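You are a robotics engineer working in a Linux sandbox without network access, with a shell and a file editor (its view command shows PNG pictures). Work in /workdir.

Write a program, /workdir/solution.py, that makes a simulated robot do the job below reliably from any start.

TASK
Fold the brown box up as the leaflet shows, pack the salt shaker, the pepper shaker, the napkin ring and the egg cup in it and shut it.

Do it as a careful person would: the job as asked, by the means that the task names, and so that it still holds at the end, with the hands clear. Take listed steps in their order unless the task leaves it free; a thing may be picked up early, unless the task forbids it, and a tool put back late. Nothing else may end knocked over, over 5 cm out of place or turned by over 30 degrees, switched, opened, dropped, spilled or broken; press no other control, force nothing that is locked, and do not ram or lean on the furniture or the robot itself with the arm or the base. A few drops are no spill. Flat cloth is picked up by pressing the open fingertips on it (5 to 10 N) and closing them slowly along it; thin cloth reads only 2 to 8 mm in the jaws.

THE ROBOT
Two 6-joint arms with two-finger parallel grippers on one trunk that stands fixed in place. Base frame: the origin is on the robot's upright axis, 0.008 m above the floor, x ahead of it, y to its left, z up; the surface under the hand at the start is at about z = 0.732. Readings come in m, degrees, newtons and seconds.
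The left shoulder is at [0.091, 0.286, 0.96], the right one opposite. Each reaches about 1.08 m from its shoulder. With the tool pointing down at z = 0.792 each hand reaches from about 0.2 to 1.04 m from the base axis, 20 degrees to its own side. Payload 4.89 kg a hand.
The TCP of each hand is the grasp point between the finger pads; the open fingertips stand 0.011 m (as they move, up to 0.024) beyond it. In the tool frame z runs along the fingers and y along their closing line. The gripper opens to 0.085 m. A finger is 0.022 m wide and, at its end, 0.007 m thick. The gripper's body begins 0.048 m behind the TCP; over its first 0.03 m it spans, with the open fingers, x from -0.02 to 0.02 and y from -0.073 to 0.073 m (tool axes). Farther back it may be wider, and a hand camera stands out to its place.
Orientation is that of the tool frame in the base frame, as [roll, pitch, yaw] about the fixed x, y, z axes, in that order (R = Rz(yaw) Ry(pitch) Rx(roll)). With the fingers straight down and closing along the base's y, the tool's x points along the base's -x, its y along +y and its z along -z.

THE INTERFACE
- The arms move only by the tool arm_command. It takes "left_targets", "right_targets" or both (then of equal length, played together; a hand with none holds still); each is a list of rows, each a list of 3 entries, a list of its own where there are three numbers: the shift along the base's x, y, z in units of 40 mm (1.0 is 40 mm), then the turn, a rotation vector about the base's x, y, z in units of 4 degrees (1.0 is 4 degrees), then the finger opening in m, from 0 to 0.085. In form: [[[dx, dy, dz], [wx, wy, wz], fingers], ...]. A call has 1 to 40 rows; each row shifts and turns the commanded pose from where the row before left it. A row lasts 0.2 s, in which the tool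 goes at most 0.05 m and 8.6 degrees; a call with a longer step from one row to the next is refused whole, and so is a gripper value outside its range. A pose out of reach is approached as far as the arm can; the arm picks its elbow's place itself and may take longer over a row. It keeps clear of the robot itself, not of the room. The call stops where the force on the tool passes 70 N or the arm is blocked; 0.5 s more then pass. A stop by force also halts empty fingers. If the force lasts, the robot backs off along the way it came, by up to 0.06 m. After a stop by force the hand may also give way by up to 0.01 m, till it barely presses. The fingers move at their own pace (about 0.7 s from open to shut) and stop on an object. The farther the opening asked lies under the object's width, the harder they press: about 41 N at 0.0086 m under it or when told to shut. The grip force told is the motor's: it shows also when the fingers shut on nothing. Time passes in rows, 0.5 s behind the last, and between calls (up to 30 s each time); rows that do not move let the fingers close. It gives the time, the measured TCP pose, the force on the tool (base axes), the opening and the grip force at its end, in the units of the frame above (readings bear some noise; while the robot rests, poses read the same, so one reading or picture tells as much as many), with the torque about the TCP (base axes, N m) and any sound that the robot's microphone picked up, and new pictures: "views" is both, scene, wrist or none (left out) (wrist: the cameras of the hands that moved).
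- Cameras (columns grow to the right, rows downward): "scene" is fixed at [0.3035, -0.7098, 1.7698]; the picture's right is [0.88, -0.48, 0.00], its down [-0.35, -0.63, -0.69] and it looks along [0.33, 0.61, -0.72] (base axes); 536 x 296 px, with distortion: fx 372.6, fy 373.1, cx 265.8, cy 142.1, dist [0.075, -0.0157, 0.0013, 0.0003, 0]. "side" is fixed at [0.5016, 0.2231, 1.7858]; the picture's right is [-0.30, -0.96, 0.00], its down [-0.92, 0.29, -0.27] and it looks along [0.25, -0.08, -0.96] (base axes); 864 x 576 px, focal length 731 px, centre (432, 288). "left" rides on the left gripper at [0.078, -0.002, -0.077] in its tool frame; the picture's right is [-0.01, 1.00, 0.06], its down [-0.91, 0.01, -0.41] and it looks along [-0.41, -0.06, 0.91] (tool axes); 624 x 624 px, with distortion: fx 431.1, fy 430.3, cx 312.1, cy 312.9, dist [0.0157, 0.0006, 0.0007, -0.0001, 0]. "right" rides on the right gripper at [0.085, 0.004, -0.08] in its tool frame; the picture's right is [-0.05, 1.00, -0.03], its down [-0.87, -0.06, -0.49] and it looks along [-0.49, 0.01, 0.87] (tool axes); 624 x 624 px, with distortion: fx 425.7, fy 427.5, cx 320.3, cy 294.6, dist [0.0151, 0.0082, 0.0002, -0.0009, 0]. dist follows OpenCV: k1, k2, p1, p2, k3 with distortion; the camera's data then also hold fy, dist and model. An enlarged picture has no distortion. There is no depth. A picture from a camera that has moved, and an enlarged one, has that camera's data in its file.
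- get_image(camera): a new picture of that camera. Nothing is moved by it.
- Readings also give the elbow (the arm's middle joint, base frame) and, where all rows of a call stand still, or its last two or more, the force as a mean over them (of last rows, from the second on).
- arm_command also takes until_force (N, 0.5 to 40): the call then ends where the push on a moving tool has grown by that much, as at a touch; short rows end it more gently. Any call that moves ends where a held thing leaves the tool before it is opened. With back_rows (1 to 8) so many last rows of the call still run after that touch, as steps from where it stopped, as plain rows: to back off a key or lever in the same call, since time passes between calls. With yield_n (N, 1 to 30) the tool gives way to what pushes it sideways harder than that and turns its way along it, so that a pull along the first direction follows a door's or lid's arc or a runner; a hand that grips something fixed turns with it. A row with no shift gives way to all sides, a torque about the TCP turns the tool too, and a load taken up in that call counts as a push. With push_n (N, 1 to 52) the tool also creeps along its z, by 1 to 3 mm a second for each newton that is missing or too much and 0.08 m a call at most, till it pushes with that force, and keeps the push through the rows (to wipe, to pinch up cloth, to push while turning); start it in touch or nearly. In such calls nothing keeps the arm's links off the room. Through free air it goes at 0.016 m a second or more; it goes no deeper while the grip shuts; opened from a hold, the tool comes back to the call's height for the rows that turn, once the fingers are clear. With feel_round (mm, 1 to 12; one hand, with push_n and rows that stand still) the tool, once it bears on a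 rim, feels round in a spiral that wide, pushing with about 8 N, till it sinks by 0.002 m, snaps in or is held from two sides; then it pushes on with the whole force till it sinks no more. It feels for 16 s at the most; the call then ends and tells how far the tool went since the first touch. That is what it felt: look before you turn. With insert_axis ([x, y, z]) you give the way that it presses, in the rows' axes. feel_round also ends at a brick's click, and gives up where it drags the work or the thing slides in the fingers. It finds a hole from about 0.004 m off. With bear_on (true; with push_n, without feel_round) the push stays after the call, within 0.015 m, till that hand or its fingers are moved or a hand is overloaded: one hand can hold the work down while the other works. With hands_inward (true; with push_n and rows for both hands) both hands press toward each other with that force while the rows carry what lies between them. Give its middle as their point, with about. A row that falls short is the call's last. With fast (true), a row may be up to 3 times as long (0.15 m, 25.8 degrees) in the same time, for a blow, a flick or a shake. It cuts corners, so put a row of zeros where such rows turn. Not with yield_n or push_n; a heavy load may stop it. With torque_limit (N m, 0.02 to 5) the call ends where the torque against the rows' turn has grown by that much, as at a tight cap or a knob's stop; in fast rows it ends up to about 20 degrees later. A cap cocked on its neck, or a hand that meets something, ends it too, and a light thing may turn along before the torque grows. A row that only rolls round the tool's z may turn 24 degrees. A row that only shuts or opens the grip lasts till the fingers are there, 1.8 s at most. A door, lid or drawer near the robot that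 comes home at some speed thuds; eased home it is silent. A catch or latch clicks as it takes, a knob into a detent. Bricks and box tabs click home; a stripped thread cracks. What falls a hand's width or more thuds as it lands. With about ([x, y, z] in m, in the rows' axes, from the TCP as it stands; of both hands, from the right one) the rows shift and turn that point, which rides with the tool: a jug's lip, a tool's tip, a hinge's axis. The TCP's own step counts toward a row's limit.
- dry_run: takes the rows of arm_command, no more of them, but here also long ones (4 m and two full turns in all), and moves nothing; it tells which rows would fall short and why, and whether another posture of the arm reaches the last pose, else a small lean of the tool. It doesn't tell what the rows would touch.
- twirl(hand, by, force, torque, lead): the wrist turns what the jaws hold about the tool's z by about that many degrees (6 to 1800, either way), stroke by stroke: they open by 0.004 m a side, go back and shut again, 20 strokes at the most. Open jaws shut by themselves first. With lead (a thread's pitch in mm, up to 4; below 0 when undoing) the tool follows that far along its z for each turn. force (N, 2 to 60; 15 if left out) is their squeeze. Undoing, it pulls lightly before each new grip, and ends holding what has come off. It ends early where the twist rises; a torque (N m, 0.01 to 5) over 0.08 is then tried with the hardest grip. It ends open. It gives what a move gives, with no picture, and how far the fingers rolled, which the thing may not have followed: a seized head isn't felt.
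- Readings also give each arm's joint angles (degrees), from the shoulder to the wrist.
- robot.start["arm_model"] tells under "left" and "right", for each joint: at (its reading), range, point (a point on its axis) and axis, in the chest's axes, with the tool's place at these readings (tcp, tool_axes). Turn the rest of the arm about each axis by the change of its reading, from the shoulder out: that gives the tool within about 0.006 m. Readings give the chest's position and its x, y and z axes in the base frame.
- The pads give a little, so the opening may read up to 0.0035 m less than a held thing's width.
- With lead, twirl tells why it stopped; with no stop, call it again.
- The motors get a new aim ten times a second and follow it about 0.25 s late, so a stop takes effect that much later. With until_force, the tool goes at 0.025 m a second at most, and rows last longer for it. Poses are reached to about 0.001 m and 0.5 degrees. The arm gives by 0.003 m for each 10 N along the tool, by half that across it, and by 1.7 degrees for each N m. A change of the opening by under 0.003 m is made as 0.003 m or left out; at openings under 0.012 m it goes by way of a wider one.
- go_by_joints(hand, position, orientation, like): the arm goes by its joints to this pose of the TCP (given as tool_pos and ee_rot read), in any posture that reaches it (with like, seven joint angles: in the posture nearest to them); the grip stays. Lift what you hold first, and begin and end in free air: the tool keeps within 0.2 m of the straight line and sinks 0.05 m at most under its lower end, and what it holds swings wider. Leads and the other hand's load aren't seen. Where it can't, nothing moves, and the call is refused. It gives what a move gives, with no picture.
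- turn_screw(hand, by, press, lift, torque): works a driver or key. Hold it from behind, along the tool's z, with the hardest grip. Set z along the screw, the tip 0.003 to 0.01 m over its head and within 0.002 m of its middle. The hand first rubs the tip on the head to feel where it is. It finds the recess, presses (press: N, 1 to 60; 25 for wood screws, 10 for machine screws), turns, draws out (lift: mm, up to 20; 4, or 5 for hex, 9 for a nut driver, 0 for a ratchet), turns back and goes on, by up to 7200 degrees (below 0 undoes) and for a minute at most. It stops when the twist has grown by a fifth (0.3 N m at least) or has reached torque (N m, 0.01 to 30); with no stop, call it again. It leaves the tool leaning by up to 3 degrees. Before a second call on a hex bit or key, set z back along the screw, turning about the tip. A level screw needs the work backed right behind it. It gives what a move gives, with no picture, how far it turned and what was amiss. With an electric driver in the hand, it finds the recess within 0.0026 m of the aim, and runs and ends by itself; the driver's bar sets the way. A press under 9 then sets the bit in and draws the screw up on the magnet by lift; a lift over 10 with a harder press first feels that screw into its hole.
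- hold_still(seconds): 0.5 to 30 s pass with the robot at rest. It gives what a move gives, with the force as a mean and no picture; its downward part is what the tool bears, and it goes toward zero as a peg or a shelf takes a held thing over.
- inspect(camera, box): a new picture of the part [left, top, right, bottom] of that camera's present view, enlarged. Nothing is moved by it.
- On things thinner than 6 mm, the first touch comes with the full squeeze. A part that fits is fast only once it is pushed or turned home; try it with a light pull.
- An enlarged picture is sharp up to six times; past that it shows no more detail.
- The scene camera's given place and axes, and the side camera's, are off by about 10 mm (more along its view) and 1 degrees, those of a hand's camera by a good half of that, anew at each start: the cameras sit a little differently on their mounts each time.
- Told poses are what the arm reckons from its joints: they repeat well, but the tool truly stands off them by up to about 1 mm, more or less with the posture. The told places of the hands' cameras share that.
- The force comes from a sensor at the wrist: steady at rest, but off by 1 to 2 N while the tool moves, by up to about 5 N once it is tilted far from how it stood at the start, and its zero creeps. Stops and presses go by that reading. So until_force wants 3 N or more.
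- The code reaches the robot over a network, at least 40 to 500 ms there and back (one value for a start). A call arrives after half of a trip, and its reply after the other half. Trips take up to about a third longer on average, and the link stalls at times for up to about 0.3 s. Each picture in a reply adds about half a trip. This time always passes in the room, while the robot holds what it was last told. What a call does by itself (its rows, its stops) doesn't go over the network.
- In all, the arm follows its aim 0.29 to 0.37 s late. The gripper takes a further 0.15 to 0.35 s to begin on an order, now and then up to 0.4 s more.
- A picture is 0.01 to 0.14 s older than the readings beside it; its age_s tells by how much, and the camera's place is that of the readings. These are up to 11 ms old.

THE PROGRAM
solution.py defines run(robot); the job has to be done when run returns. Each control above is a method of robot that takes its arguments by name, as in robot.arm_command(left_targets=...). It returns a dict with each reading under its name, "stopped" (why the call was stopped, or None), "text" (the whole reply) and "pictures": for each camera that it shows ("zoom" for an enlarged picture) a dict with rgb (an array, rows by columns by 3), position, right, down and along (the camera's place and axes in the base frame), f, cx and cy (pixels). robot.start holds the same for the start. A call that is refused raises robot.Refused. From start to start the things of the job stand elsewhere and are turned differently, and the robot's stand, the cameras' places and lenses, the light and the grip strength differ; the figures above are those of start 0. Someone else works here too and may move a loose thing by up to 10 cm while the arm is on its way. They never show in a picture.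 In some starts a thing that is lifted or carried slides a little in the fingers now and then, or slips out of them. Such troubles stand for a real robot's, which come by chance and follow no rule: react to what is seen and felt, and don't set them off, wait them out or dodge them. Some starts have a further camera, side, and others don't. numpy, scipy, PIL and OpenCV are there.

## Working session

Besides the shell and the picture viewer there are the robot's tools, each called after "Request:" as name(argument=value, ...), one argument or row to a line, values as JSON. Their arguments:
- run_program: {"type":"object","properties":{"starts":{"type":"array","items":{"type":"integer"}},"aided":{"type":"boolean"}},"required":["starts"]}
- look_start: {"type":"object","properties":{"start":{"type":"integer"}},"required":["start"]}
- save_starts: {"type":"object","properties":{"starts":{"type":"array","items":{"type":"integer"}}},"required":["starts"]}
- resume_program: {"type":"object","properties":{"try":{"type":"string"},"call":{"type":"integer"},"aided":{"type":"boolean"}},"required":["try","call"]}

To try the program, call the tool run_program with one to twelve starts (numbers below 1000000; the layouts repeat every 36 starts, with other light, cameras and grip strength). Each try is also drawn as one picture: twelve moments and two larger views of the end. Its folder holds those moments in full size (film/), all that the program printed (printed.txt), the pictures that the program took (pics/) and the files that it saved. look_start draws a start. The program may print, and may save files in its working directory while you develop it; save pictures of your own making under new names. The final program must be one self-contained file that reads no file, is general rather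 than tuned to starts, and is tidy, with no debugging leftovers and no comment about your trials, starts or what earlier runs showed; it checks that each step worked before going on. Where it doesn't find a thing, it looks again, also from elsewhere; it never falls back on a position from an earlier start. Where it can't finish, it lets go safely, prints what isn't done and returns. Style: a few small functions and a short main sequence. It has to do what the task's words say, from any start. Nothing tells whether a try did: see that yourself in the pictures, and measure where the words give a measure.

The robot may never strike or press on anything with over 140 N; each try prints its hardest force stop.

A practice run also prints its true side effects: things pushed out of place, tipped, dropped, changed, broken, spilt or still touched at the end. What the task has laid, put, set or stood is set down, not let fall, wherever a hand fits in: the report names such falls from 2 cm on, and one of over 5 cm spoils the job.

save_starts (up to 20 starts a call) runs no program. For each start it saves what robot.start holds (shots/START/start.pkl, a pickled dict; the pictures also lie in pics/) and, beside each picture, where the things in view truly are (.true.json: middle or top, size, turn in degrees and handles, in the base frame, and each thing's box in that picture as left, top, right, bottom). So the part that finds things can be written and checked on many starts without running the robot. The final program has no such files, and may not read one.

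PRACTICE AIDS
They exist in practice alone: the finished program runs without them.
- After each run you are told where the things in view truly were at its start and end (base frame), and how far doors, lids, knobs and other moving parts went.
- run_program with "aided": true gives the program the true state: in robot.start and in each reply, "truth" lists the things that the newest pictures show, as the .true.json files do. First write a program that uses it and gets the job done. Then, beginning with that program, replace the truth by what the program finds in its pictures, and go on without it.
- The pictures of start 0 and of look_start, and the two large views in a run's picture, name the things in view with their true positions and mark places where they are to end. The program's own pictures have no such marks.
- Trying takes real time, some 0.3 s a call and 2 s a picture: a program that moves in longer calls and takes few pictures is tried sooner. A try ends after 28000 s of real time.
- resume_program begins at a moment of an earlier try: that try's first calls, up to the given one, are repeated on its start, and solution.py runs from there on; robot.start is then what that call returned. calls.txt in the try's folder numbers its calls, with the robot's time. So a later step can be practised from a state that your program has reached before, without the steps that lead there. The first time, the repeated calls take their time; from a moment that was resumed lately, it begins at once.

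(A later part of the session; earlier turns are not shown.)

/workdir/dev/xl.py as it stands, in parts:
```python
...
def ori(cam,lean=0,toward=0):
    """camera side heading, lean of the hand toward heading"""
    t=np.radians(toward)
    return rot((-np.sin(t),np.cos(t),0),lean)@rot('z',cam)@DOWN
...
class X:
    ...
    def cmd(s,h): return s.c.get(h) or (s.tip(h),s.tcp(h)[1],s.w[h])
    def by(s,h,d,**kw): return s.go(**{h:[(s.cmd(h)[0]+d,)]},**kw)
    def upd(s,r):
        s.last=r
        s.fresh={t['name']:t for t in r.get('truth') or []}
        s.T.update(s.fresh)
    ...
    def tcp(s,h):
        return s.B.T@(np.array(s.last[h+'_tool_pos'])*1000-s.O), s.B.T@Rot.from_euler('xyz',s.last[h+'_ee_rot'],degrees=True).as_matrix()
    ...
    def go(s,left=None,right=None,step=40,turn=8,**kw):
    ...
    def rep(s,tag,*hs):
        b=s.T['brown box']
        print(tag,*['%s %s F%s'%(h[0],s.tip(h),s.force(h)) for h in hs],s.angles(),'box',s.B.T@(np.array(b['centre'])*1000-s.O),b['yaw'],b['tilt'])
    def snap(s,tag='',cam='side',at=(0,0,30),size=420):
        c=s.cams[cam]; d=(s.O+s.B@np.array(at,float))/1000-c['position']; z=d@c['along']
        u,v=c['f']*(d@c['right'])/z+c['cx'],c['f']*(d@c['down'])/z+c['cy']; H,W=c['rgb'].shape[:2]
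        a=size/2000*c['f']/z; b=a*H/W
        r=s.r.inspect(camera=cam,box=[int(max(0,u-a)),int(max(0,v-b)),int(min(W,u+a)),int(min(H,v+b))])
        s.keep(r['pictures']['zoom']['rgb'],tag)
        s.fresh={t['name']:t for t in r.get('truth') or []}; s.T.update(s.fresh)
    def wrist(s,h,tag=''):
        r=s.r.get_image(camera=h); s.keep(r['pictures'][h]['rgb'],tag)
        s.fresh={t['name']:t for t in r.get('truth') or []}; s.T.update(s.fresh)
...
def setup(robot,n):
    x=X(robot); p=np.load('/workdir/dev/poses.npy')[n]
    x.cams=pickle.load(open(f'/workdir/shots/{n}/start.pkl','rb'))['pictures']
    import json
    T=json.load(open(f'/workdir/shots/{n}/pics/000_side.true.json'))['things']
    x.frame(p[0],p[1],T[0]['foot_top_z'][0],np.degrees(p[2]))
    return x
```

Request:
run_program(
  starts=[4],
  aided=true,
)

```text
start 4: the program ran to its end; ended at 79 s after 29 calls; force stops 0; side effects: order box is still touched; picture: runs/006_start4/film.png
truly, at the start (base frame, m): brown box middle [0.668, 0.071, 0.74], turned 90.0 degrees; salt shaker middle [0.599, 0.45, 0.759], turned 166.0 degrees; brown box inside top [0.666, 0.071, 0.741], turned 90.0 degrees; pepper shaker middle [0.599, 0.343, 0.759], turned -15.0 degrees; napkin ring middle [0.729, 0.277, 0.752], turned -40.0 degrees; egg cup middle [0.785, 0.341, 0.758], turned 59.0 degrees; brown box left back ear middle [0.555, -0.047, 0.74], turned to 0.0 degrees (shut 90.0, open 0.0); brown box back wall middle [0.554, 0.071, 0.74], turned to -0.0 degrees (shut 90.0, open 0.0); brown box left side middle [0.667, -0.047, 0.74], turned to 0.0 degrees (shut 90.0, open 0.0); brown box left lid wing middle [0.443, -0.036, 0.74], turned to 0.0 degrees (shut 90.0, open 0.0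); brown box lid middle [0.446, 0.072, 0.74], turned to 0.0 degrees (shut 90.0, open 0.0); brown box right back ear middle [0.556, 0.189, 0.74], turned to 0.0 degrees (shut 90.0, open 0.0); brown box left front ear middle [0.78, -0.047, 0.74], turned to -0.0 degrees (shut 90.0, open 0.0); brown box right lid wing middle [0.443, 0.179, 0.74], turned to 0.0 degrees (shut 90.0, open 0.0); brown box lid flap middle [0.343, 0.072, 0.74], turned to 0.0 degrees (shut 90.0, open 0.0); brown box right side middle [0.668, 0.189, 0.74], turned to 0.0 degrees (shut 90.0, open 0.0)
truly, at the end (base frame, m): brown box middle [0.668, 0.072, 0.74], turned 90.0 degrees; salt shaker middle [0.599, 0.45, 0.759], turned 166.0 degrees; brown box inside top [0.666, 0.072, 0.741], turned 90.0 degrees; pepper shaker middle [0.599, 0.343, 0.759], turned -15.0 degrees; napkin ring middle [0.729, 0.277, 0.752], turned -40.0 degrees; egg cup middle [0.785, 0.341, 0.758], turned 59.0 degrees; brown box right side middle [0.669, 0.19, 0.74], turned to 0.6 degrees (shut 90.0, open 0.0); brown box left side middle [0.668, -0.047, 0.741], turned to 1.2 degrees (shut 90.0, open 0.0); brown box right back ear middle [0.556, 0.19, 0.74], turned to 0.0 degrees (shut 90.0, open 0.0); brown box right front ear middle [0.781, 0.189, 0.74], turned to 0.0 degrees (shut 90.0, open 0.0); brown box left back ear middle [0.555, -0.046, 0.741], turned to -0.0 degrees (shut 90.0, open 0.0); brown box left front ear middle [0.78, -0.047, 0.741], turned to -0.0 degrees (shut 90.0, open 0.0); brown box back wall middle [0.555, 0.072, 0.74], turned to 0.0 degrees (shut 90.0, open 0.0); brown box front wall middle [0.781, 0.071, 0.74], turned to 0.0 degrees (shut 90.0, open 0.0); brown box wall top middle [0.811,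 0.071, 0.74], turned to -0.0 degrees (shut 90.0, open 0.0); brown box inner wall middle [0.841, 0.071, 0.74], turned to -0.0 degrees (shut 90.0, open 0.0)
truly, parts that move: brown box left back ear turns from 90 (shut) to 0 (open) degrees: 0 at the start, 0 to 0 on the way, -0 at the end; brown box back wall turns from 90 (shut) to 0 (open) degrees: -0 at the start, -0 to 0.1 on the way, 0 at the end; brown box left side turns from 90 (shut) to 0 (open) degrees: 0 at the start, 0 to 2 on the way, 1.2 at the end; brown box left lid wing turns from 90 (shut) to 0 (open) degrees: 0 at the start, 0 to 0 on the way, 0 at the end; brown box lid turns from 90 (shut) to 0 (open) degrees: 0 at the start, 0 to 0 on the way, 0 at the end; brown box right back ear turns from 90 (shut) to 0 (open) degrees: 0 at the start, 0 to 0 on the way, 0 at the end; brown box left front ear turns from 90 (shut) to 0 (open) degrees: -0 at the start, -0 to -0 on the way, -0 at the end; brown box right lid wing turns from 90 (shut) to 0 (open) degrees: 0 at the start, 0 to 0 on the way, 0 at the end
table r [  -0.5 -164.3    0.1] F[-0.1  0.1  0.2]  box [0.3 0.  2. ] 90.0 0
up1 r [  -0.5 -164.3    0.1] F[-0.4 -0.  -0.2]  box [0.3 0.  2. ] 90.0 0
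base l [-0.4 60.2  5.8] F[-1.9  1.5  1. ]  box [0.3 0.  2. ] 90.0 0
press l [-0.4 60.2  4.8] F[-6.2  1.6 16.9]  box [0.3 0.  2. ] 90.0 0
edge l [-0.7 60.8  5.7] F[-2.6  2.   2.3] r [  -0.7 -149.9    0.7] F[ 0.3 -0.2 -0.1]  box [0.3 1.  2. ] 90.0 0
edge l [-0.6 60.8  5.7] F[-2.1  2.7  2.2] r [  -0.5 -149.6    0.5] F[-0.4 -3.   1.2]  box [0.3 1.  2. ] 90.0 0
arc5 r [  -0.6 -149.1    4.4] F[-0.3 -1.7 -1. ] ls=2 box [0.3 1.  3. ] 90.0 0
arc10 r [  -0.5 -147.7    9.3] F[-0.3 -0.4 -0.3] ls=1 rs=1 box [0.3 1.  2. ] 90.0 0
arc20 r [  -0.5 -146.6   18.3] F[ 0.1  0.2 -0.6] ls=1 rs=1 box [0.3 1.  2. ] 90.0 0
arc30 r [  -0.6 -142.2   27.1] F[-0.4 -0.  -0.3] ls=1 rs=1 box [0.3 1.  2. ] 90.0 0
arc45 r [  -0.5 -133.9   34.3] F[ 0.2 -0.5 -0.1] ls=1 rs=1 box [0.3 1.  2. ] 90.0 0
arc60 r [  -0.6 -122.7   34.9] F[ 0.  -0.1 -0.2] ls=1 rs=1 box [0.3 1.  2. ] 90.0 0
in-101 r [  -0.4 -101.4   34.7] F[ 0.2 -0.2  0.1] ls=1 rs=1 box [0.3 1.  2. ] 90.0 0
out r [   0.  -149.8   34.7] F[ 0.3  0.6 -0.1] ls=1 rs=1 box [0.3 1.  2. ] 90.0 0
wait ls=1 rs=1 box [0.3 1.  2. ] 90.0 0
in-85 r [ -0.4 -84.9  33.9] F[-0.1 -0.   0. ] ls=1 rs=1 box [0.3 1.  2. ] 90.0 0
out r [  -0.1 -150.    34.5] F[-0.   0.4 -0.1] ls=1 rs=1 box [0.3 1.  2. ] 90.0 0
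wait ls=1 rs=1 box [0.3 1.  2. ] 90.0 0
in-70 r [ -0.4 -70.7  34.3] F[0.2 0.4 0.1] ls=1 rs=1 box [0.3 1.  2. ] 90.0 0
out r [  -0.1 -150.    34.4] F[0.1 0.5 0.3] ls=1 rs=1 box [0.3 1.  2. ] 90.0 0
wait ls=1 rs=1 box [0.3 1.  2. ] 90.0 0
wait ls=1 rs=1 box [0.3 1.  2. ] 90.0 0
```

```bash
cd /workdir; cat > dev/last.sh <<'E'
d=$(ls -d /workdir/runs/* | tail -1); cp $d/sheet.png /workdir/dev/a.png 2>/dev/null; n=$(wc -c < $d/printed.txt); if [ $n -gt 1900 ]; then head -c $((n-1900)) $d/printed.txt; fi
E
sh dev/last.sh
```

```text
(no output)
```

View /workdir/dev/a.png

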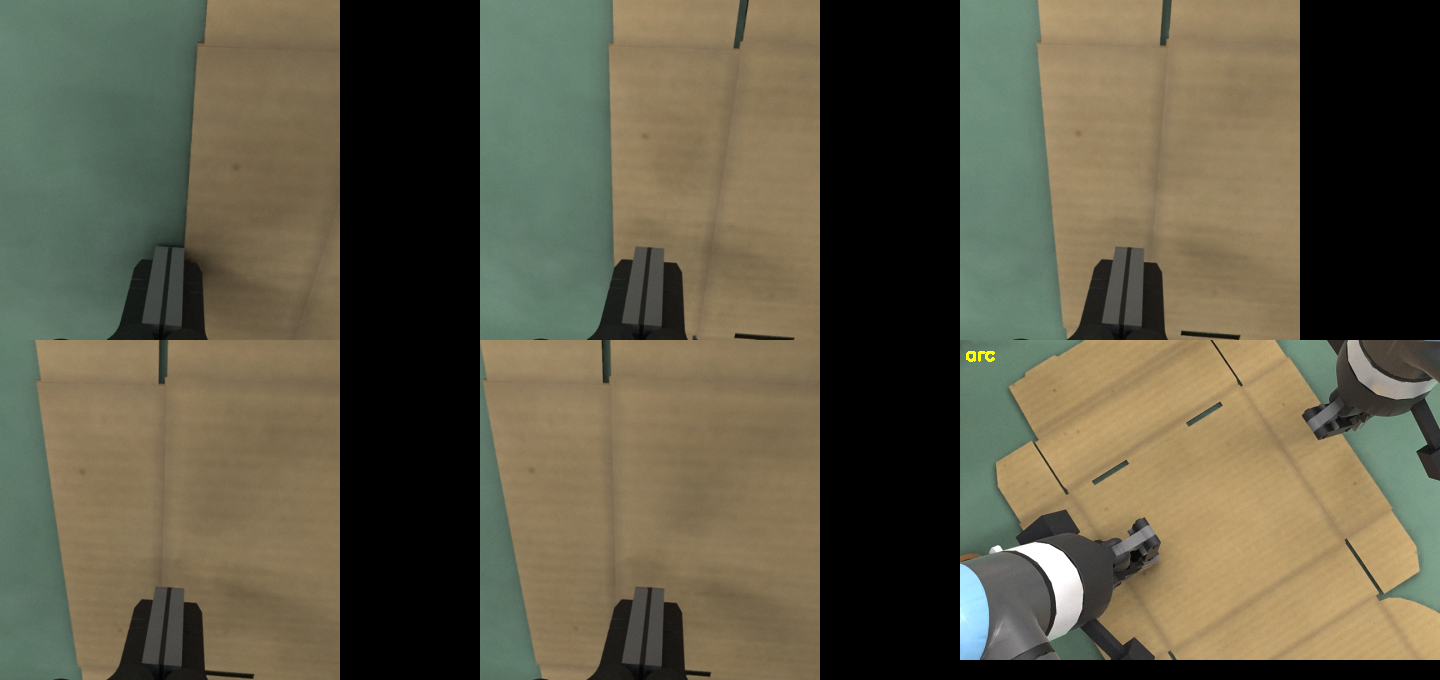

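```bash
cd /workdir; cat > solution.py <<'E'
import sys; sys.path.insert(0,'/workdir/dev')
from xl import *
def run(robot):
    x=setup(robot,4)
    RL=ori(180,35,90); RR=ori(180,0,-90)
    x.go(left=[((0,30,60),RL,0),((0,30,14),)],right=[((0,-165,60),RR,0),((0,-165,6),)])
    x.go(right=[((0,-165,-5),)],step=1,until_force=3); x.rep('table','right')
    x.go(left=[((0,30,0),)],step=1,until_force=5)
    x.go(left=[(None,)]*3,push_n=30,bear_on=True); x.rep('bear','left')
    x.by('right',(0,20,0),step=1,until_force=3); x.rep('edge','left','right')
    for i in range(3):
        x.by('right',(0,1,0)); x.rep('edge','right')
    p=x.cmd('right')[0]
    for a in (3,6,10,20,30,45,60):
        t=np.radians(a)
        x.go(right=[(p+(0,53.3*(1-np.cos(t)),53.3*np.sin(min(t,.7))),)],step=5); x.rep('arc%d'%a,'right')
    x.wrist('right')
    for y in (-101,-85,-70):
        x.go(right=[((0,y,35),ori(180,20,-90))],step=10); x.rep('in%d'%y,'right');x.wrist('right')
        x.go(right=[((0,-150,35),)],step=10); x.rep('out','right')
    x.upd(robot.hold_still(seconds=20)); x.rep('wait')
    x.snap('arc')
E
```

```text
(no output)
```

Request:
run_program(
  starts=[4],
  aided=true,
)

```text
start 4: the program ran to its end; ended at 64 s after 27 calls; force stops 0; side effects: order box is still touched; picture: runs/007_start4/film.png
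truly, at the start (base frame, m): brown box middle [0.668, 0.071, 0.74], turned 90.0 degrees; salt shaker middle [0.599, 0.45, 0.759], turned 166.0 degrees; brown box inside top [0.666, 0.071, 0.741], turned 90.0 degrees; pepper shaker middle [0.599, 0.343, 0.759], turned -15.0 degrees; napkin ring middle [0.729, 0.277, 0.752], turned -40.0 degrees; egg cup middle [0.785, 0.341, 0.758], turned 59.0 degrees; brown box left back ear middle [0.555, -0.047, 0.74], turned to 0.0 degrees (shut 90.0, open 0.0); brown box back wall middle [0.554, 0.071, 0.74], turned to -0.0 degrees (shut 90.0, open 0.0); brown box left side middle [0.667, -0.047, 0.74], turned to 0.0 degrees (shut 90.0, open 0.0); brown box left lid wing middle [0.443, -0.036, 0.74], turned to 0.0 degrees (shut 90.0, open 0.0); brown box lid middle [0.446, 0.072, 0.74], turned to 0.0 degrees (shut 90.0, open 0.0); brown box right back ear middle [0.556, 0.189, 0.74], turned to 0.0 degrees (shut 90.0, open 0.0); brown box left front ear middle [0.78, -0.047, 0.74], turned to -0.0 degrees (shut 90.0, open 0.0); brown box right lid wing middle [0.443, 0.179, 0.74], turned to 0.0 degrees (shut 90.0, open 0.0); brown box lid flap middle [0.343, 0.072, 0.74], turned to 0.0 degrees (shut 90.0, open 0.0); brown box right side middle [0.668, 0.189, 0.74], turned to 0.0 degrees (shut 90.0, open 0.0)
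truly, at the end (base frame, m): brown box middle [0.671, 0.064, 0.74], turned 90.0 degrees; salt shaker middle [0.599, 0.45, 0.759], turned 166.0 degrees; brown box inside top [0.669, 0.064, 0.741], turned 90.0 degrees; pepper shaker middle [0.599, 0.343, 0.759], turned -15.0 degrees; napkin ring middle [0.729, 0.277, 0.752], turned -40.0 degrees; egg cup middle [0.785, 0.341, 0.758], turned 59.0 degrees; brown box left side middle [0.671, -0.054, 0.74], turned to 0.0 degrees (shut 90.0, open 0.0); brown box right side middle [0.671, 0.182, 0.74], turned to 0.0 degrees (shut 90.0, open 0.0); brown box back wall middle [0.558, 0.064, 0.74], turned to 0.0 degrees (shut 90.0, open 0.0); brown box front wall middle [0.784, 0.064, 0.74], turned to 0.0 degrees (shut 90.0, open 0.0); brown box left back ear middle [0.559, -0.054, 0.74], turned to 0.0 degrees (shut 90.0, open 0.0); brown box left front ear middle [0.784, -0.054, 0.74], turned to 0.0 degrees (shut 90.0, open 0.0); brown box right back ear middle [0.558, 0.182, 0.74], turned to 0.0 degrees (shut 90.0, open 0.0); brown box right front ear middle [0.783, 0.182, 0.74], turned to 0.0 degrees (shut 90.0, open 0.0); brown box wall top middle [0.814, 0.064, 0.74], turned to -0.0 degrees (shut 90.0, open 0.0); brown box inner wall middle [0.843, 0.064, 0.74], turned to -0.0 degrees (shut 90.0, open 0.0)
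truly, parts that move: brown box left back ear turns from 90 (shut) to 0 (open) degrees: 0 at the start, 0 to 0 on the way, 0 at the end; brown box back wall turns from 90 (shut) to 0 (open) degrees: -0 at the start, -0 to -0 on the way, 0 at the end; brown box left side turns from 90 (shut) to 0 (open) degrees: 0 at the start, 0 to 0 on the way, 0 at the end; brown box left lid wing turns from 90 (shut) to 0 (open) degrees: 0 at the start, 0 to 0 on the way, 0 at the end; brown box lid turns from 90 (shut) to 0 (open) degrees: 0 at the start, 0 to 0 on the way, 0 at the end; brown box right back ear turns from 90 (shut) to 0 (open) degrees: 0 at the start, 0 to 0 on the way, 0 at the end; brown box left front ear turns from 90 (shut) to 0 (open) degrees: -0 at the start, -0 to -0 on the way, 0 at the end; brown box right lid wing turns from 90 (shut) to 0 (open) degrees: 0 at the start, 0 to 0 on the way, 0 at the end
table r [  -0.5 -164.7    0.1] F[ 0.  -0.1  0.4]  box [0.3 0.  2. ] 90.0 0
bear l [ 1.5 25.9  4.7] F[-4.1 10.5 21.5]  box [ 2.3 -4.   2. ] 90.0 0
edge l [ 1.7 25.4  4.6] F[-6.  11.2 27. ] r [  -0.6 -154.     2.4] F[0.7 1.3 2.8]  box [ 2.3 -5.   2. ] 90.0 0
edge r [  -0.6 -154.3    2.2] F[ 0.7 -1.5  2.8]  box [ 2.3 -5.   2. ] 90.0 0
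edge r [  -0.5 -153.3    2.9] F[ 0.1 -2.3  3.9]  box [ 2.3 -5.   2. ] 90.0 0
edge r [  -0.5 -153.2    2.7] F[ 0.4 -2.5  3.7]  box [ 2.3 -5.   2. ] 90.0 0
arc3 r [  -0.9 -151.6    3.1] F[-0.2  0.7  0.2]  box [ 2.3 -5.   2. ] 90.0 0
arc6 r [  -1.2 -151.9    5.8] F[ 0.   0.  -0.1]  box [ 2.3 -5.   2. ] 90.0 0
arc10 r [  -0.9 -151.1    9.6] F[-0.2 -0.  -0.4]  box [ 2.3 -5.   2. ] 90.0 0
arc20 r [  -1.1 -148.9   18.8] F[ 0.  -0.2 -0.3]  box [ 2.3 -5.   2. ] 90.0 0
arc30 r [  -1.2 -145.2   26.9] F[ 0.3 -0.1 -0.6]  box [ 2.3 -5.   2. ] 90.0 0
arc45 r [  -0.7 -137.1   35.1] F[-0.1 -0.2 -0.5]  box [ 2.3 -6.   2. ] 90.0 0
arc60 r [  -0.9 -125.1   34.9] F[-0.2 -0.4 -0.3]  box [ 2.3 -6.   2. ] 90.0 0
in-101 r [  -0.9 -102.5   33.6] F[-0.1 -0.  -1.1]  box [ 2.3 -6.   2. ] 90.0 0
out r [   0.2 -150.8   32.6] F[-0.1  0.7 -0.5]  box [ 2.3 -6.   2. ] 90.0 0
in-85 r [ -0.3 -86.   32.9] F[-0.2 -0.  -0.5]  box [ 2.3 -6.   2. ] 90.0 0
out r [   0.3 -150.8   33. ] F[ 0.3  0.8 -0.6]  box [ 2.3 -6.   2. ] 90.0 0
in-70 r [ -0.4 -70.8  32.6] F[-0.1 -0.3 -0.8]  box [ 3.3 -6.   2. ] 90.0 0
out r [   0.1 -151.3   33.5] F[-0.1  0.6 -0.6]  box [ 3.3 -6.   2. ] 90.0 0
wait  box [ 3.3 -7.   2. ] 90.0 0
```

```bash
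cd /workdir; sh dev/last.sh
```

```text
(no output)
```

View /workdir/dev/a.png

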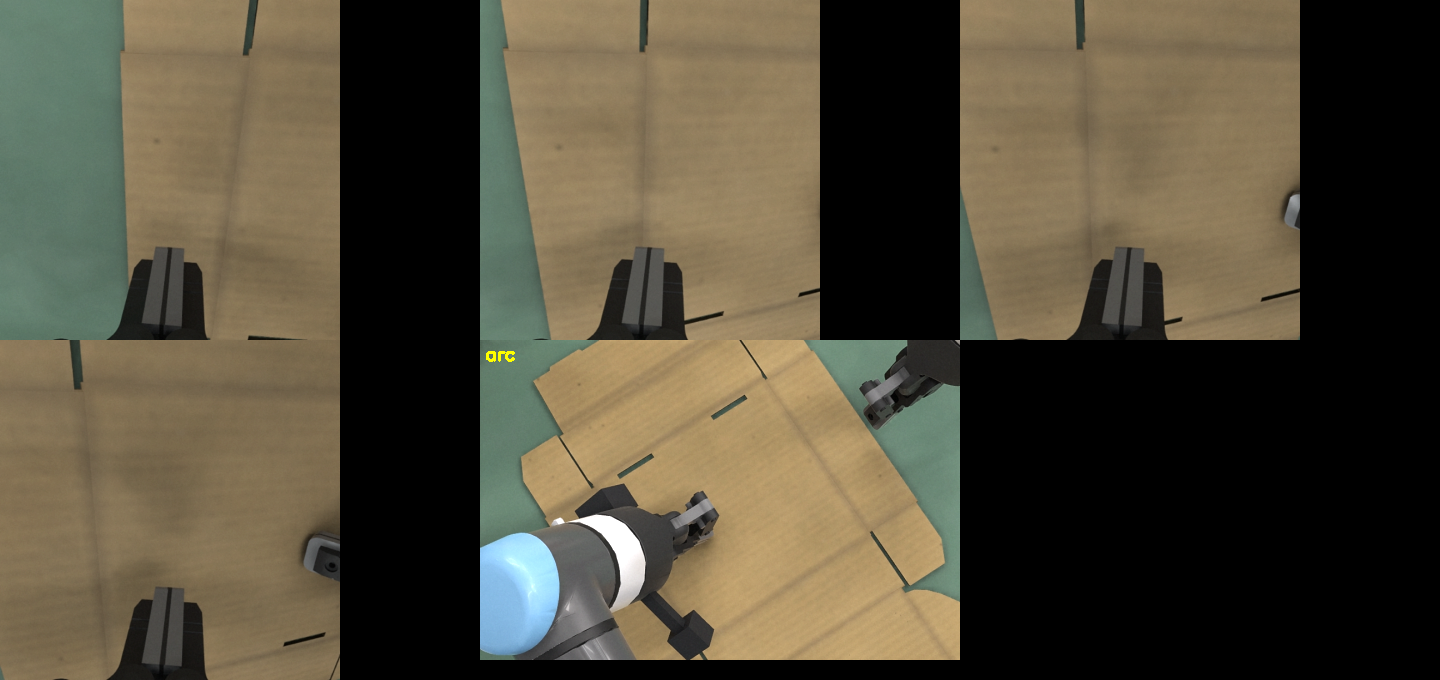

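```bash
cd /workdir; cat > solution.py <<'E'
import sys; sys.path.insert(0,'/workdir/dev')
from xl import *
def run(robot):
    x=setup(robot,4); out=[]
    def shot(size,back):
        c=robot.get_image(camera='right')['pictures']['right']
        p,R=x.tcp('left'); d=(x.O+x.B@(p-R[:,2]*back))/1000-c['position']; z=d@c['along']
        u,v=c['f']*(d@c['right'])/z+c['cx'],c['f']*(d@c['down'])/z+c['cy']; a=size/2000*c['f']/z
        r=robot.inspect(camera='right',box=[int(max(0,u-a)),int(max(0,v-a)),int(min(624,u+a)),int(min(624,v+a))])
        out.append((r['pictures']['zoom'],(x.O+x.B@p)/1000,x.B@R))
    x.go(left=[((-50,120,150),ori(180),0)],right=[((-50,-170,130),ori(90,62,-90),85)])
    shot(300,90); shot(90,0)
    x.go(left=[((-50,120,150),ori(180),85)]); shot(200,40)
    x.go(left=[((-50,120,150),ori(90),0)])
    x.go(left=[((-50,120,150),ori(-90),0)]) if 0 else None
    shot(300,90); shot(90,0)
    x.go(left=[((-50,120,150),ori(90),85)]); robot.hold_still(seconds=1); shot(180,30)
    pickle.dump(out,open('grip.pkl','wb'))
E
```

```text
(no output)
```

Request:
run_program(
  starts=[4],
  aided=true,
)

```text
start 4: the program crashed; ended at 5 s after 3 calls; force stops 0; side effects: none; picture: runs/008_start4/film.png
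truly, at the start (base frame, m): brown box middle [0.668, 0.071, 0.74], turned 90.0 degrees; salt shaker middle [0.599, 0.45, 0.759], turned 166.0 degrees; brown box inside top [0.666, 0.071, 0.741], turned 90.0 degrees; pepper shaker middle [0.599, 0.343, 0.759], turned -15.0 degrees; napkin ring middle [0.729, 0.277, 0.752], turned -40.0 degrees; egg cup middle [0.785, 0.341, 0.758], turned 59.0 degrees; brown box left back ear middle [0.555, -0.047, 0.74], turned to 0.0 degrees (shut 90.0, open 0.0); brown box back wall middle [0.554, 0.071, 0.74], turned to -0.0 degrees (shut 90.0, open 0.0); brown box left side middle [0.667, -0.047, 0.74], turned to 0.0 degrees (shut 90.0, open 0.0); brown box left lid wing middle [0.443, -0.036, 0.74], turned to 0.0 degrees (shut 90.0, open 0.0); brown box lid middle [0.446, 0.072, 0.74], turned to 0.0 degrees (shut 90.0, open 0.0); brown box right back ear middle [0.556, 0.189, 0.74], turned to 0.0 degrees (shut 90.0, open 0.0); brown box left front ear middle [0.78, -0.047, 0.74], turned to -0.0 degrees (shut 90.0, open 0.0); brown box right lid wing middle [0.443, 0.179, 0.74], turned to 0.0 degrees (shut 90.0, open 0.0); brown box lid flap middle [0.343, 0.072, 0.74], turned to 0.0 degrees (shut 90.0, open 0.0); brown box right side middle [0.668, 0.189, 0.74], turned to 0.0 degrees (shut 90.0, open 0.0)
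truly, at the end (base frame, m): brown box middle [0.668, 0.071, 0.74], turned 90.0 degrees; salt shaker middle [0.599, 0.45, 0.759], turned 166.0 degrees; brown box inside top [0.666, 0.071, 0.741], turned 90.0 degrees; pepper shaker middle [0.599, 0.343, 0.759], turned -15.0 degrees; napkin ring middle [0.729, 0.277, 0.752], turned -40.0 degrees; egg cup middle [0.785, 0.341, 0.758], turned 59.0 degrees; brown box left side middle [0.667, -0.047, 0.74], turned to 0.0 degrees (shut 90.0, open 0.0); brown box left back ear middle [0.555, -0.047, 0.74], turned to 0.0 degrees (shut 90.0, open 0.0); brown box right side middle [0.668, 0.189, 0.74], turned to 0.0 degrees (shut 90.0, open 0.0); brown box right back ear middle [0.556, 0.189, 0.74], turned to 0.0 degrees (shut 90.0, open 0.0); brown box back wall middle [0.554, 0.071, 0.74], turned to -0.0 degrees (shut 90.0, open 0.0); brown box left front ear middle [0.78, -0.047, 0.74], turned to -0.0 degrees (shut 90.0, open 0.0); brown box left lid wing middle [0.443, -0.036, 0.74], turned to 0.0 degrees (shut 90.0, open 0.0); brown box right front ear middle [0.781, 0.189, 0.74], turned to -0.0 degrees (shut 90.0, open 0.0); brown box right lid wing middle [0.443, 0.179, 0.74], turned to 0.0 degrees (shut 90.0, open 0.0); brown box front wall middle [0.781, 0.071, 0.74], turned to -0.0 degrees (shut 90.0, open 0.0)
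truly, parts that move: brown box left back ear turns from 90 (shut) to 0 (open) degrees: 0 at the start, 0 to 0 on the way, 0 at the end; brown box back wall turns from 90 (shut) to 0 (open) degrees: -0 at the start, -0 to -0 on the way, -0 at the end; brown box left side turns from 90 (shut) to 0 (open) degrees: 0 at the start, 0 to 0 on the way, 0 at the end; brown box left lid wing turns from 90 (shut) to 0 (open) degrees: 0 at the start, 0 to 0 on the way, 0 at the end; brown box lid turns from 90 (shut) to 0 (open) degrees: 0 at the start, 0 to 0 on the way, 0 at the end; brown box right back ear turns from 90 (shut) to 0 (open) degrees: 0 at the start, 0 to 0 on the way, 0 at the end; brown box left front ear turns from 90 (shut) to 0 (open) degrees: -0 at the start, -0 to -0 on the way, -0 at the end; brown box right lid wing turns from 90 (shut) to 0 (open) degrees: 0 at the start, 0 to 0 on the way, 0 at the end
Traceback (most recent call last):
  File "solution.py", line 12, in run
    shot(300,90); shot(90,0)
    ~~~~^^^^^^^^
  File "solution.py", line 9, in shot
    r=robot.inspect(camera='right',box=[int(max(0,u-a)),int(max(0,v-a)),int(min(624,u+a)),int(min(624,v+a))])
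Refused: -14 is not a number from 0 to 624
```

```bash
cd /workdir; cat > dev/g.py <<'E'
import pickle,cv2,numpy as np,glob
o=pickle.load(open(sorted(glob.glob('runs/*/grip.pkl'))[-1],'rb'))
def proj(c,P):
    d=P-c['position']; w=d@c['along']
    return (c['f']*(d@c['right'])/w+c['cx']).astype('f'),(c['f']*(d@c['down'])/w+c['cy']).astype('f')
ims=[]
for (c,p,R),ax,size,back in zip(o,(0,0,0,1,1,1),(300,80,200,300,80,180),(100,0,40,100,0,30)):
    N=600; g=(np.arange(N)/N-.5)*size
    A,Z=np.meshgrid(g,g-back)
    P=p+(A[...,None]*R[:,ax]+Z[...,None]*R[:,2])/1000
    im=cv2.remap(c['rgb'],*proj(c,P),cv2.INTER_CUBIC); im=(255*(im/255)**.6).astype(np.uint8)
    st=10 if size<100 else 20
    for v in range(-300,300,st):
        u=int((v/size+.5)*N); w=int(((v+back)/size+.5)*N)
        if 0<=u<N: im[::4,u]=(255,0,0); cv2.putText(im,str(v),(u,12),0,.35,(255,255,0))
        if 0<=w<N: im[w,::4]=(255,0,0); cv2.putText(im,str(v),(0,w),0,.35,(255,255,0))
    ims.append(im)
cv2.imwrite('dev/a.png',np.vstack([np.hstack(ims[:3]),np.hstack(ims[3:])])[...,::-1])
E
python3 dev/g.py
```

```text
Traceback (most recent call last):
  File "/workdir/dev/g.py", line 2, in <module>
    o=pickle.load(open(sorted(glob.glob('runs/*/grip.pkl'))[-1],'rb'))
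                       ~~~~~~~~~~~~~~~~~~~~~~~~~~~~~~~~~~~~^^^^
IndexError: list index out of range
```

View /workdir/dev/a.png

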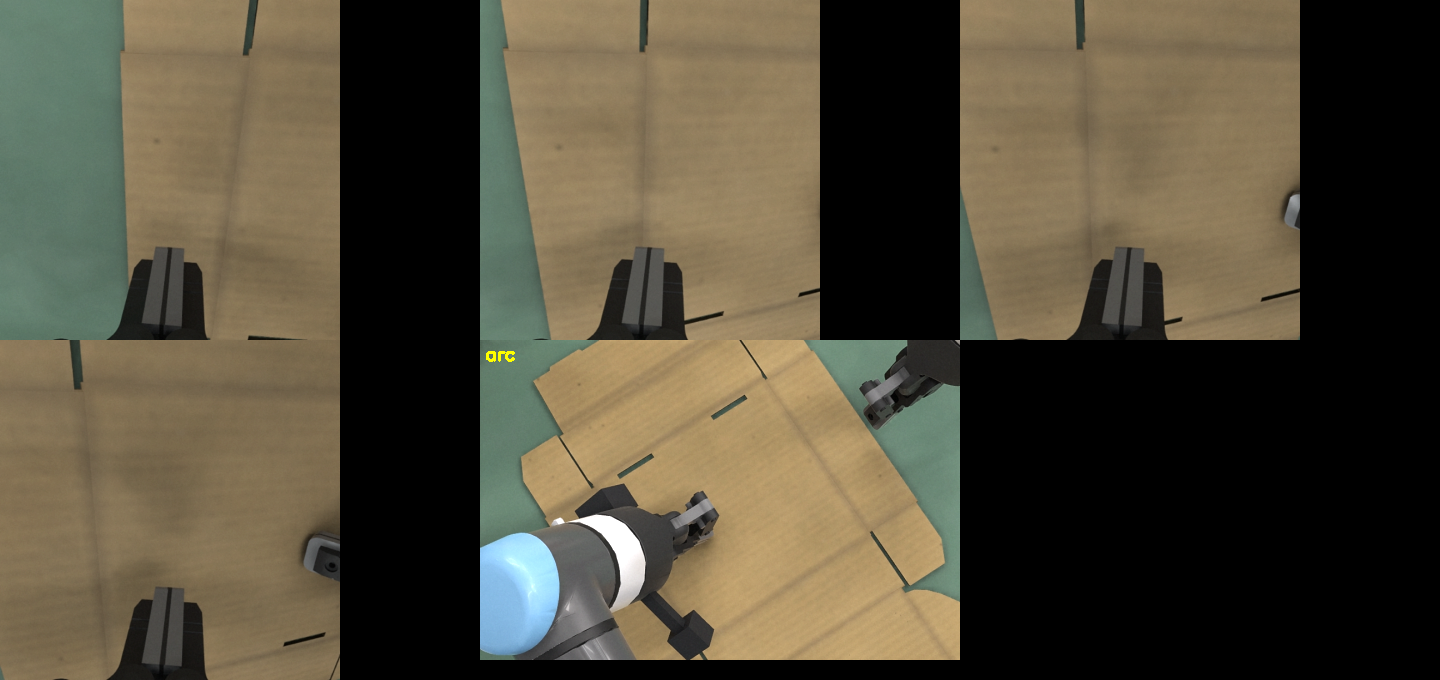

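```bash
cd /workdir; sed -i 's/right=\[((-50,-170,130),ori(90,62,-90),85)\]/right=[((-50,-170,250),ori(-90,66,-90),85)]/' solution.py
```

```text
(no output)
```

Request:
run_program(
  starts=[4],
  aided=true,
)

```text
start 4: the program ran to its end; ended at 20 s after 17 calls; force stops 0; side effects: none; picture: runs/009_start4/film.png
truly, at the start (base frame, m): brown box middle [0.668, 0.071, 0.74], turned 90.0 degrees; salt shaker middle [0.599, 0.45, 0.759], turned 166.0 degrees; brown box inside top [0.666, 0.071, 0.741], turned 90.0 degrees; pepper shaker middle [0.599, 0.343, 0.759], turned -15.0 degrees; napkin ring middle [0.729, 0.277, 0.752], turned -40.0 degrees; egg cup middle [0.785, 0.341, 0.758], turned 59.0 degrees; brown box left back ear middle [0.555, -0.047, 0.74], turned to 0.0 degrees (shut 90.0, open 0.0); brown box back wall middle [0.554, 0.071, 0.74], turned to -0.0 degrees (shut 90.0, open 0.0); brown box left side middle [0.667, -0.047, 0.74], turned to 0.0 degrees (shut 90.0, open 0.0); brown box left lid wing middle [0.443, -0.036, 0.74], turned to 0.0 degrees (shut 90.0, open 0.0); brown box lid middle [0.446, 0.072, 0.74], turned to 0.0 degrees (shut 90.0, open 0.0); brown box right back ear middle [0.556, 0.189, 0.74], turned to 0.0 degrees (shut 90.0, open 0.0); brown box left front ear middle [0.78, -0.047, 0.74], turned to -0.0 degrees (shut 90.0, open 0.0); brown box right lid wing middle [0.443, 0.179, 0.74], turned to 0.0 degrees (shut 90.0, open 0.0); brown box lid flap middle [0.343, 0.072, 0.74], turned to 0.0 degrees (shut 90.0, open 0.0); brown box right side middle [0.668, 0.189, 0.74], turned to 0.0 degrees (shut 90.0, open 0.0)
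truly, at the end (base frame, m): brown box middle [0.668, 0.071, 0.74], turned 90.0 degrees; salt shaker middle [0.599, 0.45, 0.759], turned 166.0 degrees; brown box inside top [0.666, 0.071, 0.741], turned 90.0 degrees; pepper shaker middle [0.599, 0.343, 0.759], turned -15.0 degrees; napkin ring middle [0.729, 0.277, 0.752], turned -40.0 degrees; egg cup middle [0.785, 0.341, 0.758], turned 59.0 degrees; brown box right side middle [0.668, 0.189, 0.74], turned to 0.0 degrees (shut 90.0, open 0.0); brown box right back ear middle [0.556, 0.189, 0.74], turned to 0.0 degrees (shut 90.0, open 0.0); brown box back wall middle [0.554, 0.071, 0.74], turned to -0.0 degrees (shut 90.0, open 0.0); brown box right front ear middle [0.781, 0.189, 0.74], turned to -0.0 degrees (shut 90.0, open 0.0); brown box right lid wing middle [0.443, 0.179, 0.74], turned to 0.0 degrees (shut 90.0, open 0.0); brown box front wall middle [0.781, 0.071, 0.74], turned to -0.0 degrees (shut 90.0, open 0.0); brown box lid middle [0.446, 0.072, 0.74], turned to 0.0 degrees (shut 90.0, open 0.0); brown box left side middle [0.667, -0.047, 0.74], turned to 0.0 degrees (shut 90.0, open 0.0); brown box left back ear middle [0.555, -0.047, 0.74], turned to 0.0 degrees (shut 90.0, open 0.0); brown box wall top middle [0.811, 0.071, 0.74], turned to -0.0 degrees (shut 90.0, open 0.0)
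truly, parts that move: brown box left back ear turns from 90 (shut) to 0 (open) degrees: 0 at the start, 0 to 0 on the way, 0 at the end; brown box back wall turns from 90 (shut) to 0 (open) degrees: -0 at the start, -0 to -0 on the way, -0 at the end; brown box left side turns from 90 (shut) to 0 (open) degrees: 0 at the start, 0 to 0 on the way, 0 at the end; brown box left lid wing turns from 90 (shut) to 0 (open) degrees: 0 at the start, 0 to 0 on the way, 0 at the end; brown box lid turns from 90 (shut) to 0 (open) degrees: 0 at the start, 0 to 0 on the way, 0 at the end; brown box right back ear turns from 90 (shut) to 0 (open) degrees: 0 at the start, 0 to 0 on the way, 0 at the end; brown box left front ear turns from 90 (shut) to 0 (open) degrees: -0 at the start, -0 to -0 on the way, -0 at the end; brown box right lid wing turns from 90 (shut) to 0 (open) degrees: 0 at the start, 0 to 0 on the way, 0 at the end
```

```bash
cd /workdir; python3 dev/g.py
```

```text
(no output)
```

View /workdir/dev/a.png

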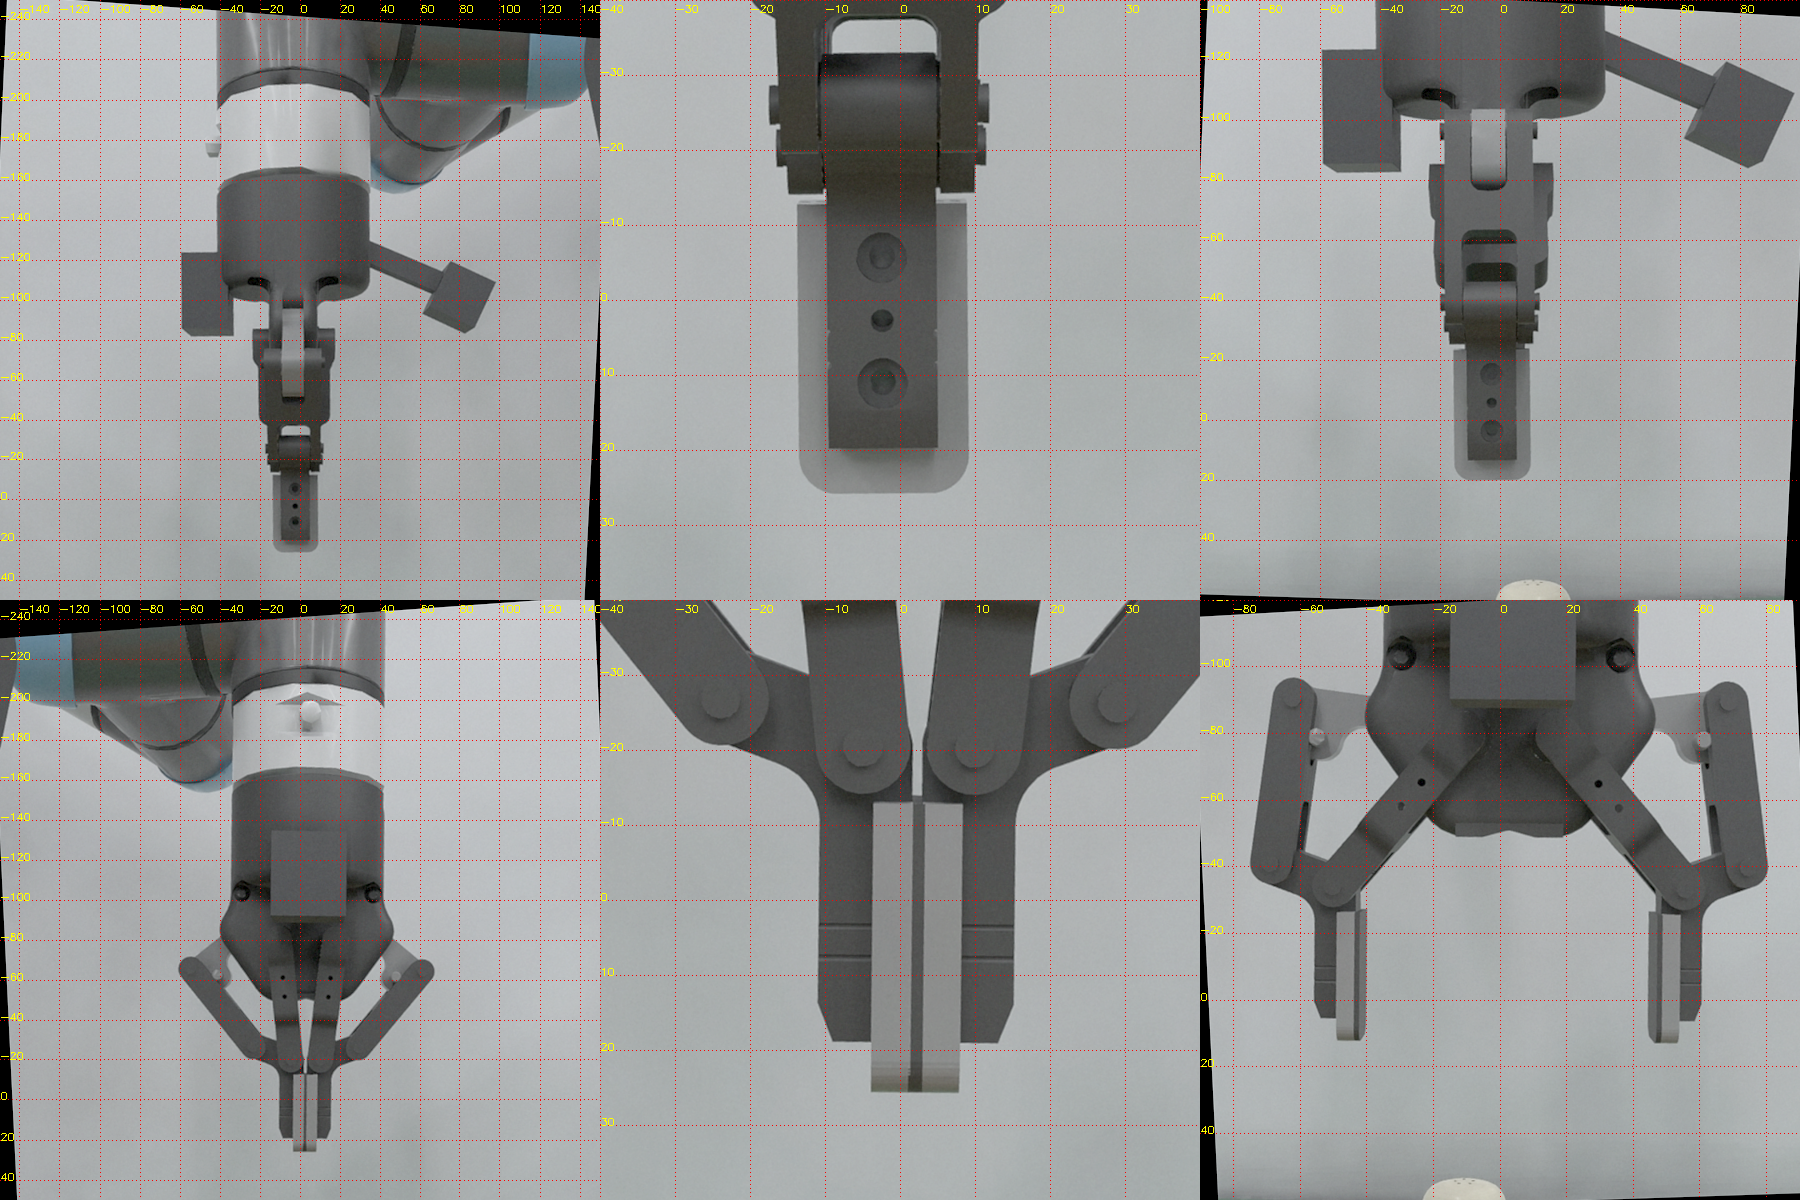

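```bash
cd /workdir
cat > solution.py <<'E'
import sys; sys.path.insert(0,'/workdir/dev')
from xl import *
def run(robot):
    x=setup(robot,4)
    RL=ori(180,30,90)
    x.go(left=[((0,0,60),RL,0),((0,0,14),)],right=[((0,-165,60),ori(180,15,-90),50)])
    x.go(left=[((0,0,0),)],step=1,until_force=5)
    try:
        x.go(left=[(None,)]*3,push_n=30,bear_on=True,insert_axis=[0,0,-1]); x.rep('bear','left')
    except robot.Refused as e:
        print(e); x.by('left',(0,0,-12)); x.rep('press','left')
    for lean,over in ((15,2),(15,4),(25,3),(8,3)):
        R=ori(180,lean,-90); w=50; off=R[:,1]*w/2*np.sign(R[1,1])
        z=4*np.sin(np.radians(lean))-.5
        y=-144.8+(x.B.T@(np.array(x.T['brown box']['centre'])*1000-x.O))[1]
        x.go(right=[(off+(0,y-10,20),R,w),(off+(0,y-6,z+3),),(off+(0,y-6,z),)],step=10); x.rep('down %d'%lean,'right')
        x.go(right=[(off+(0,y+over,z),)],step=2); x.rep('edge','right')
        p=x.cmd('right')[0]
        for a in (3,6,10,20,30):
            t=np.radians(a)
            x.go(right=[(p+(0,53.3*(1-np.cos(t)),53.3*np.sin(min(t,.7))),)],step=3); x.rep('arc%d'%a,'right')
        if x.T['brown box left side']['now']>15: break
    x.wrist('right')
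    for y in (-95,-80,-65):
        x.go(right=[(off+(0,y,35),)],step=10); x.rep('in%d'%y,'right');x.wrist('right')
        x.go(right=[(off+(0,y-20,35),)],step=10); x.rep('out','right')
    x.upd(robot.hold_still(seconds=20)); x.rep('wait','left')
    x.snap('arc')
E
```

```text
(no output)
```

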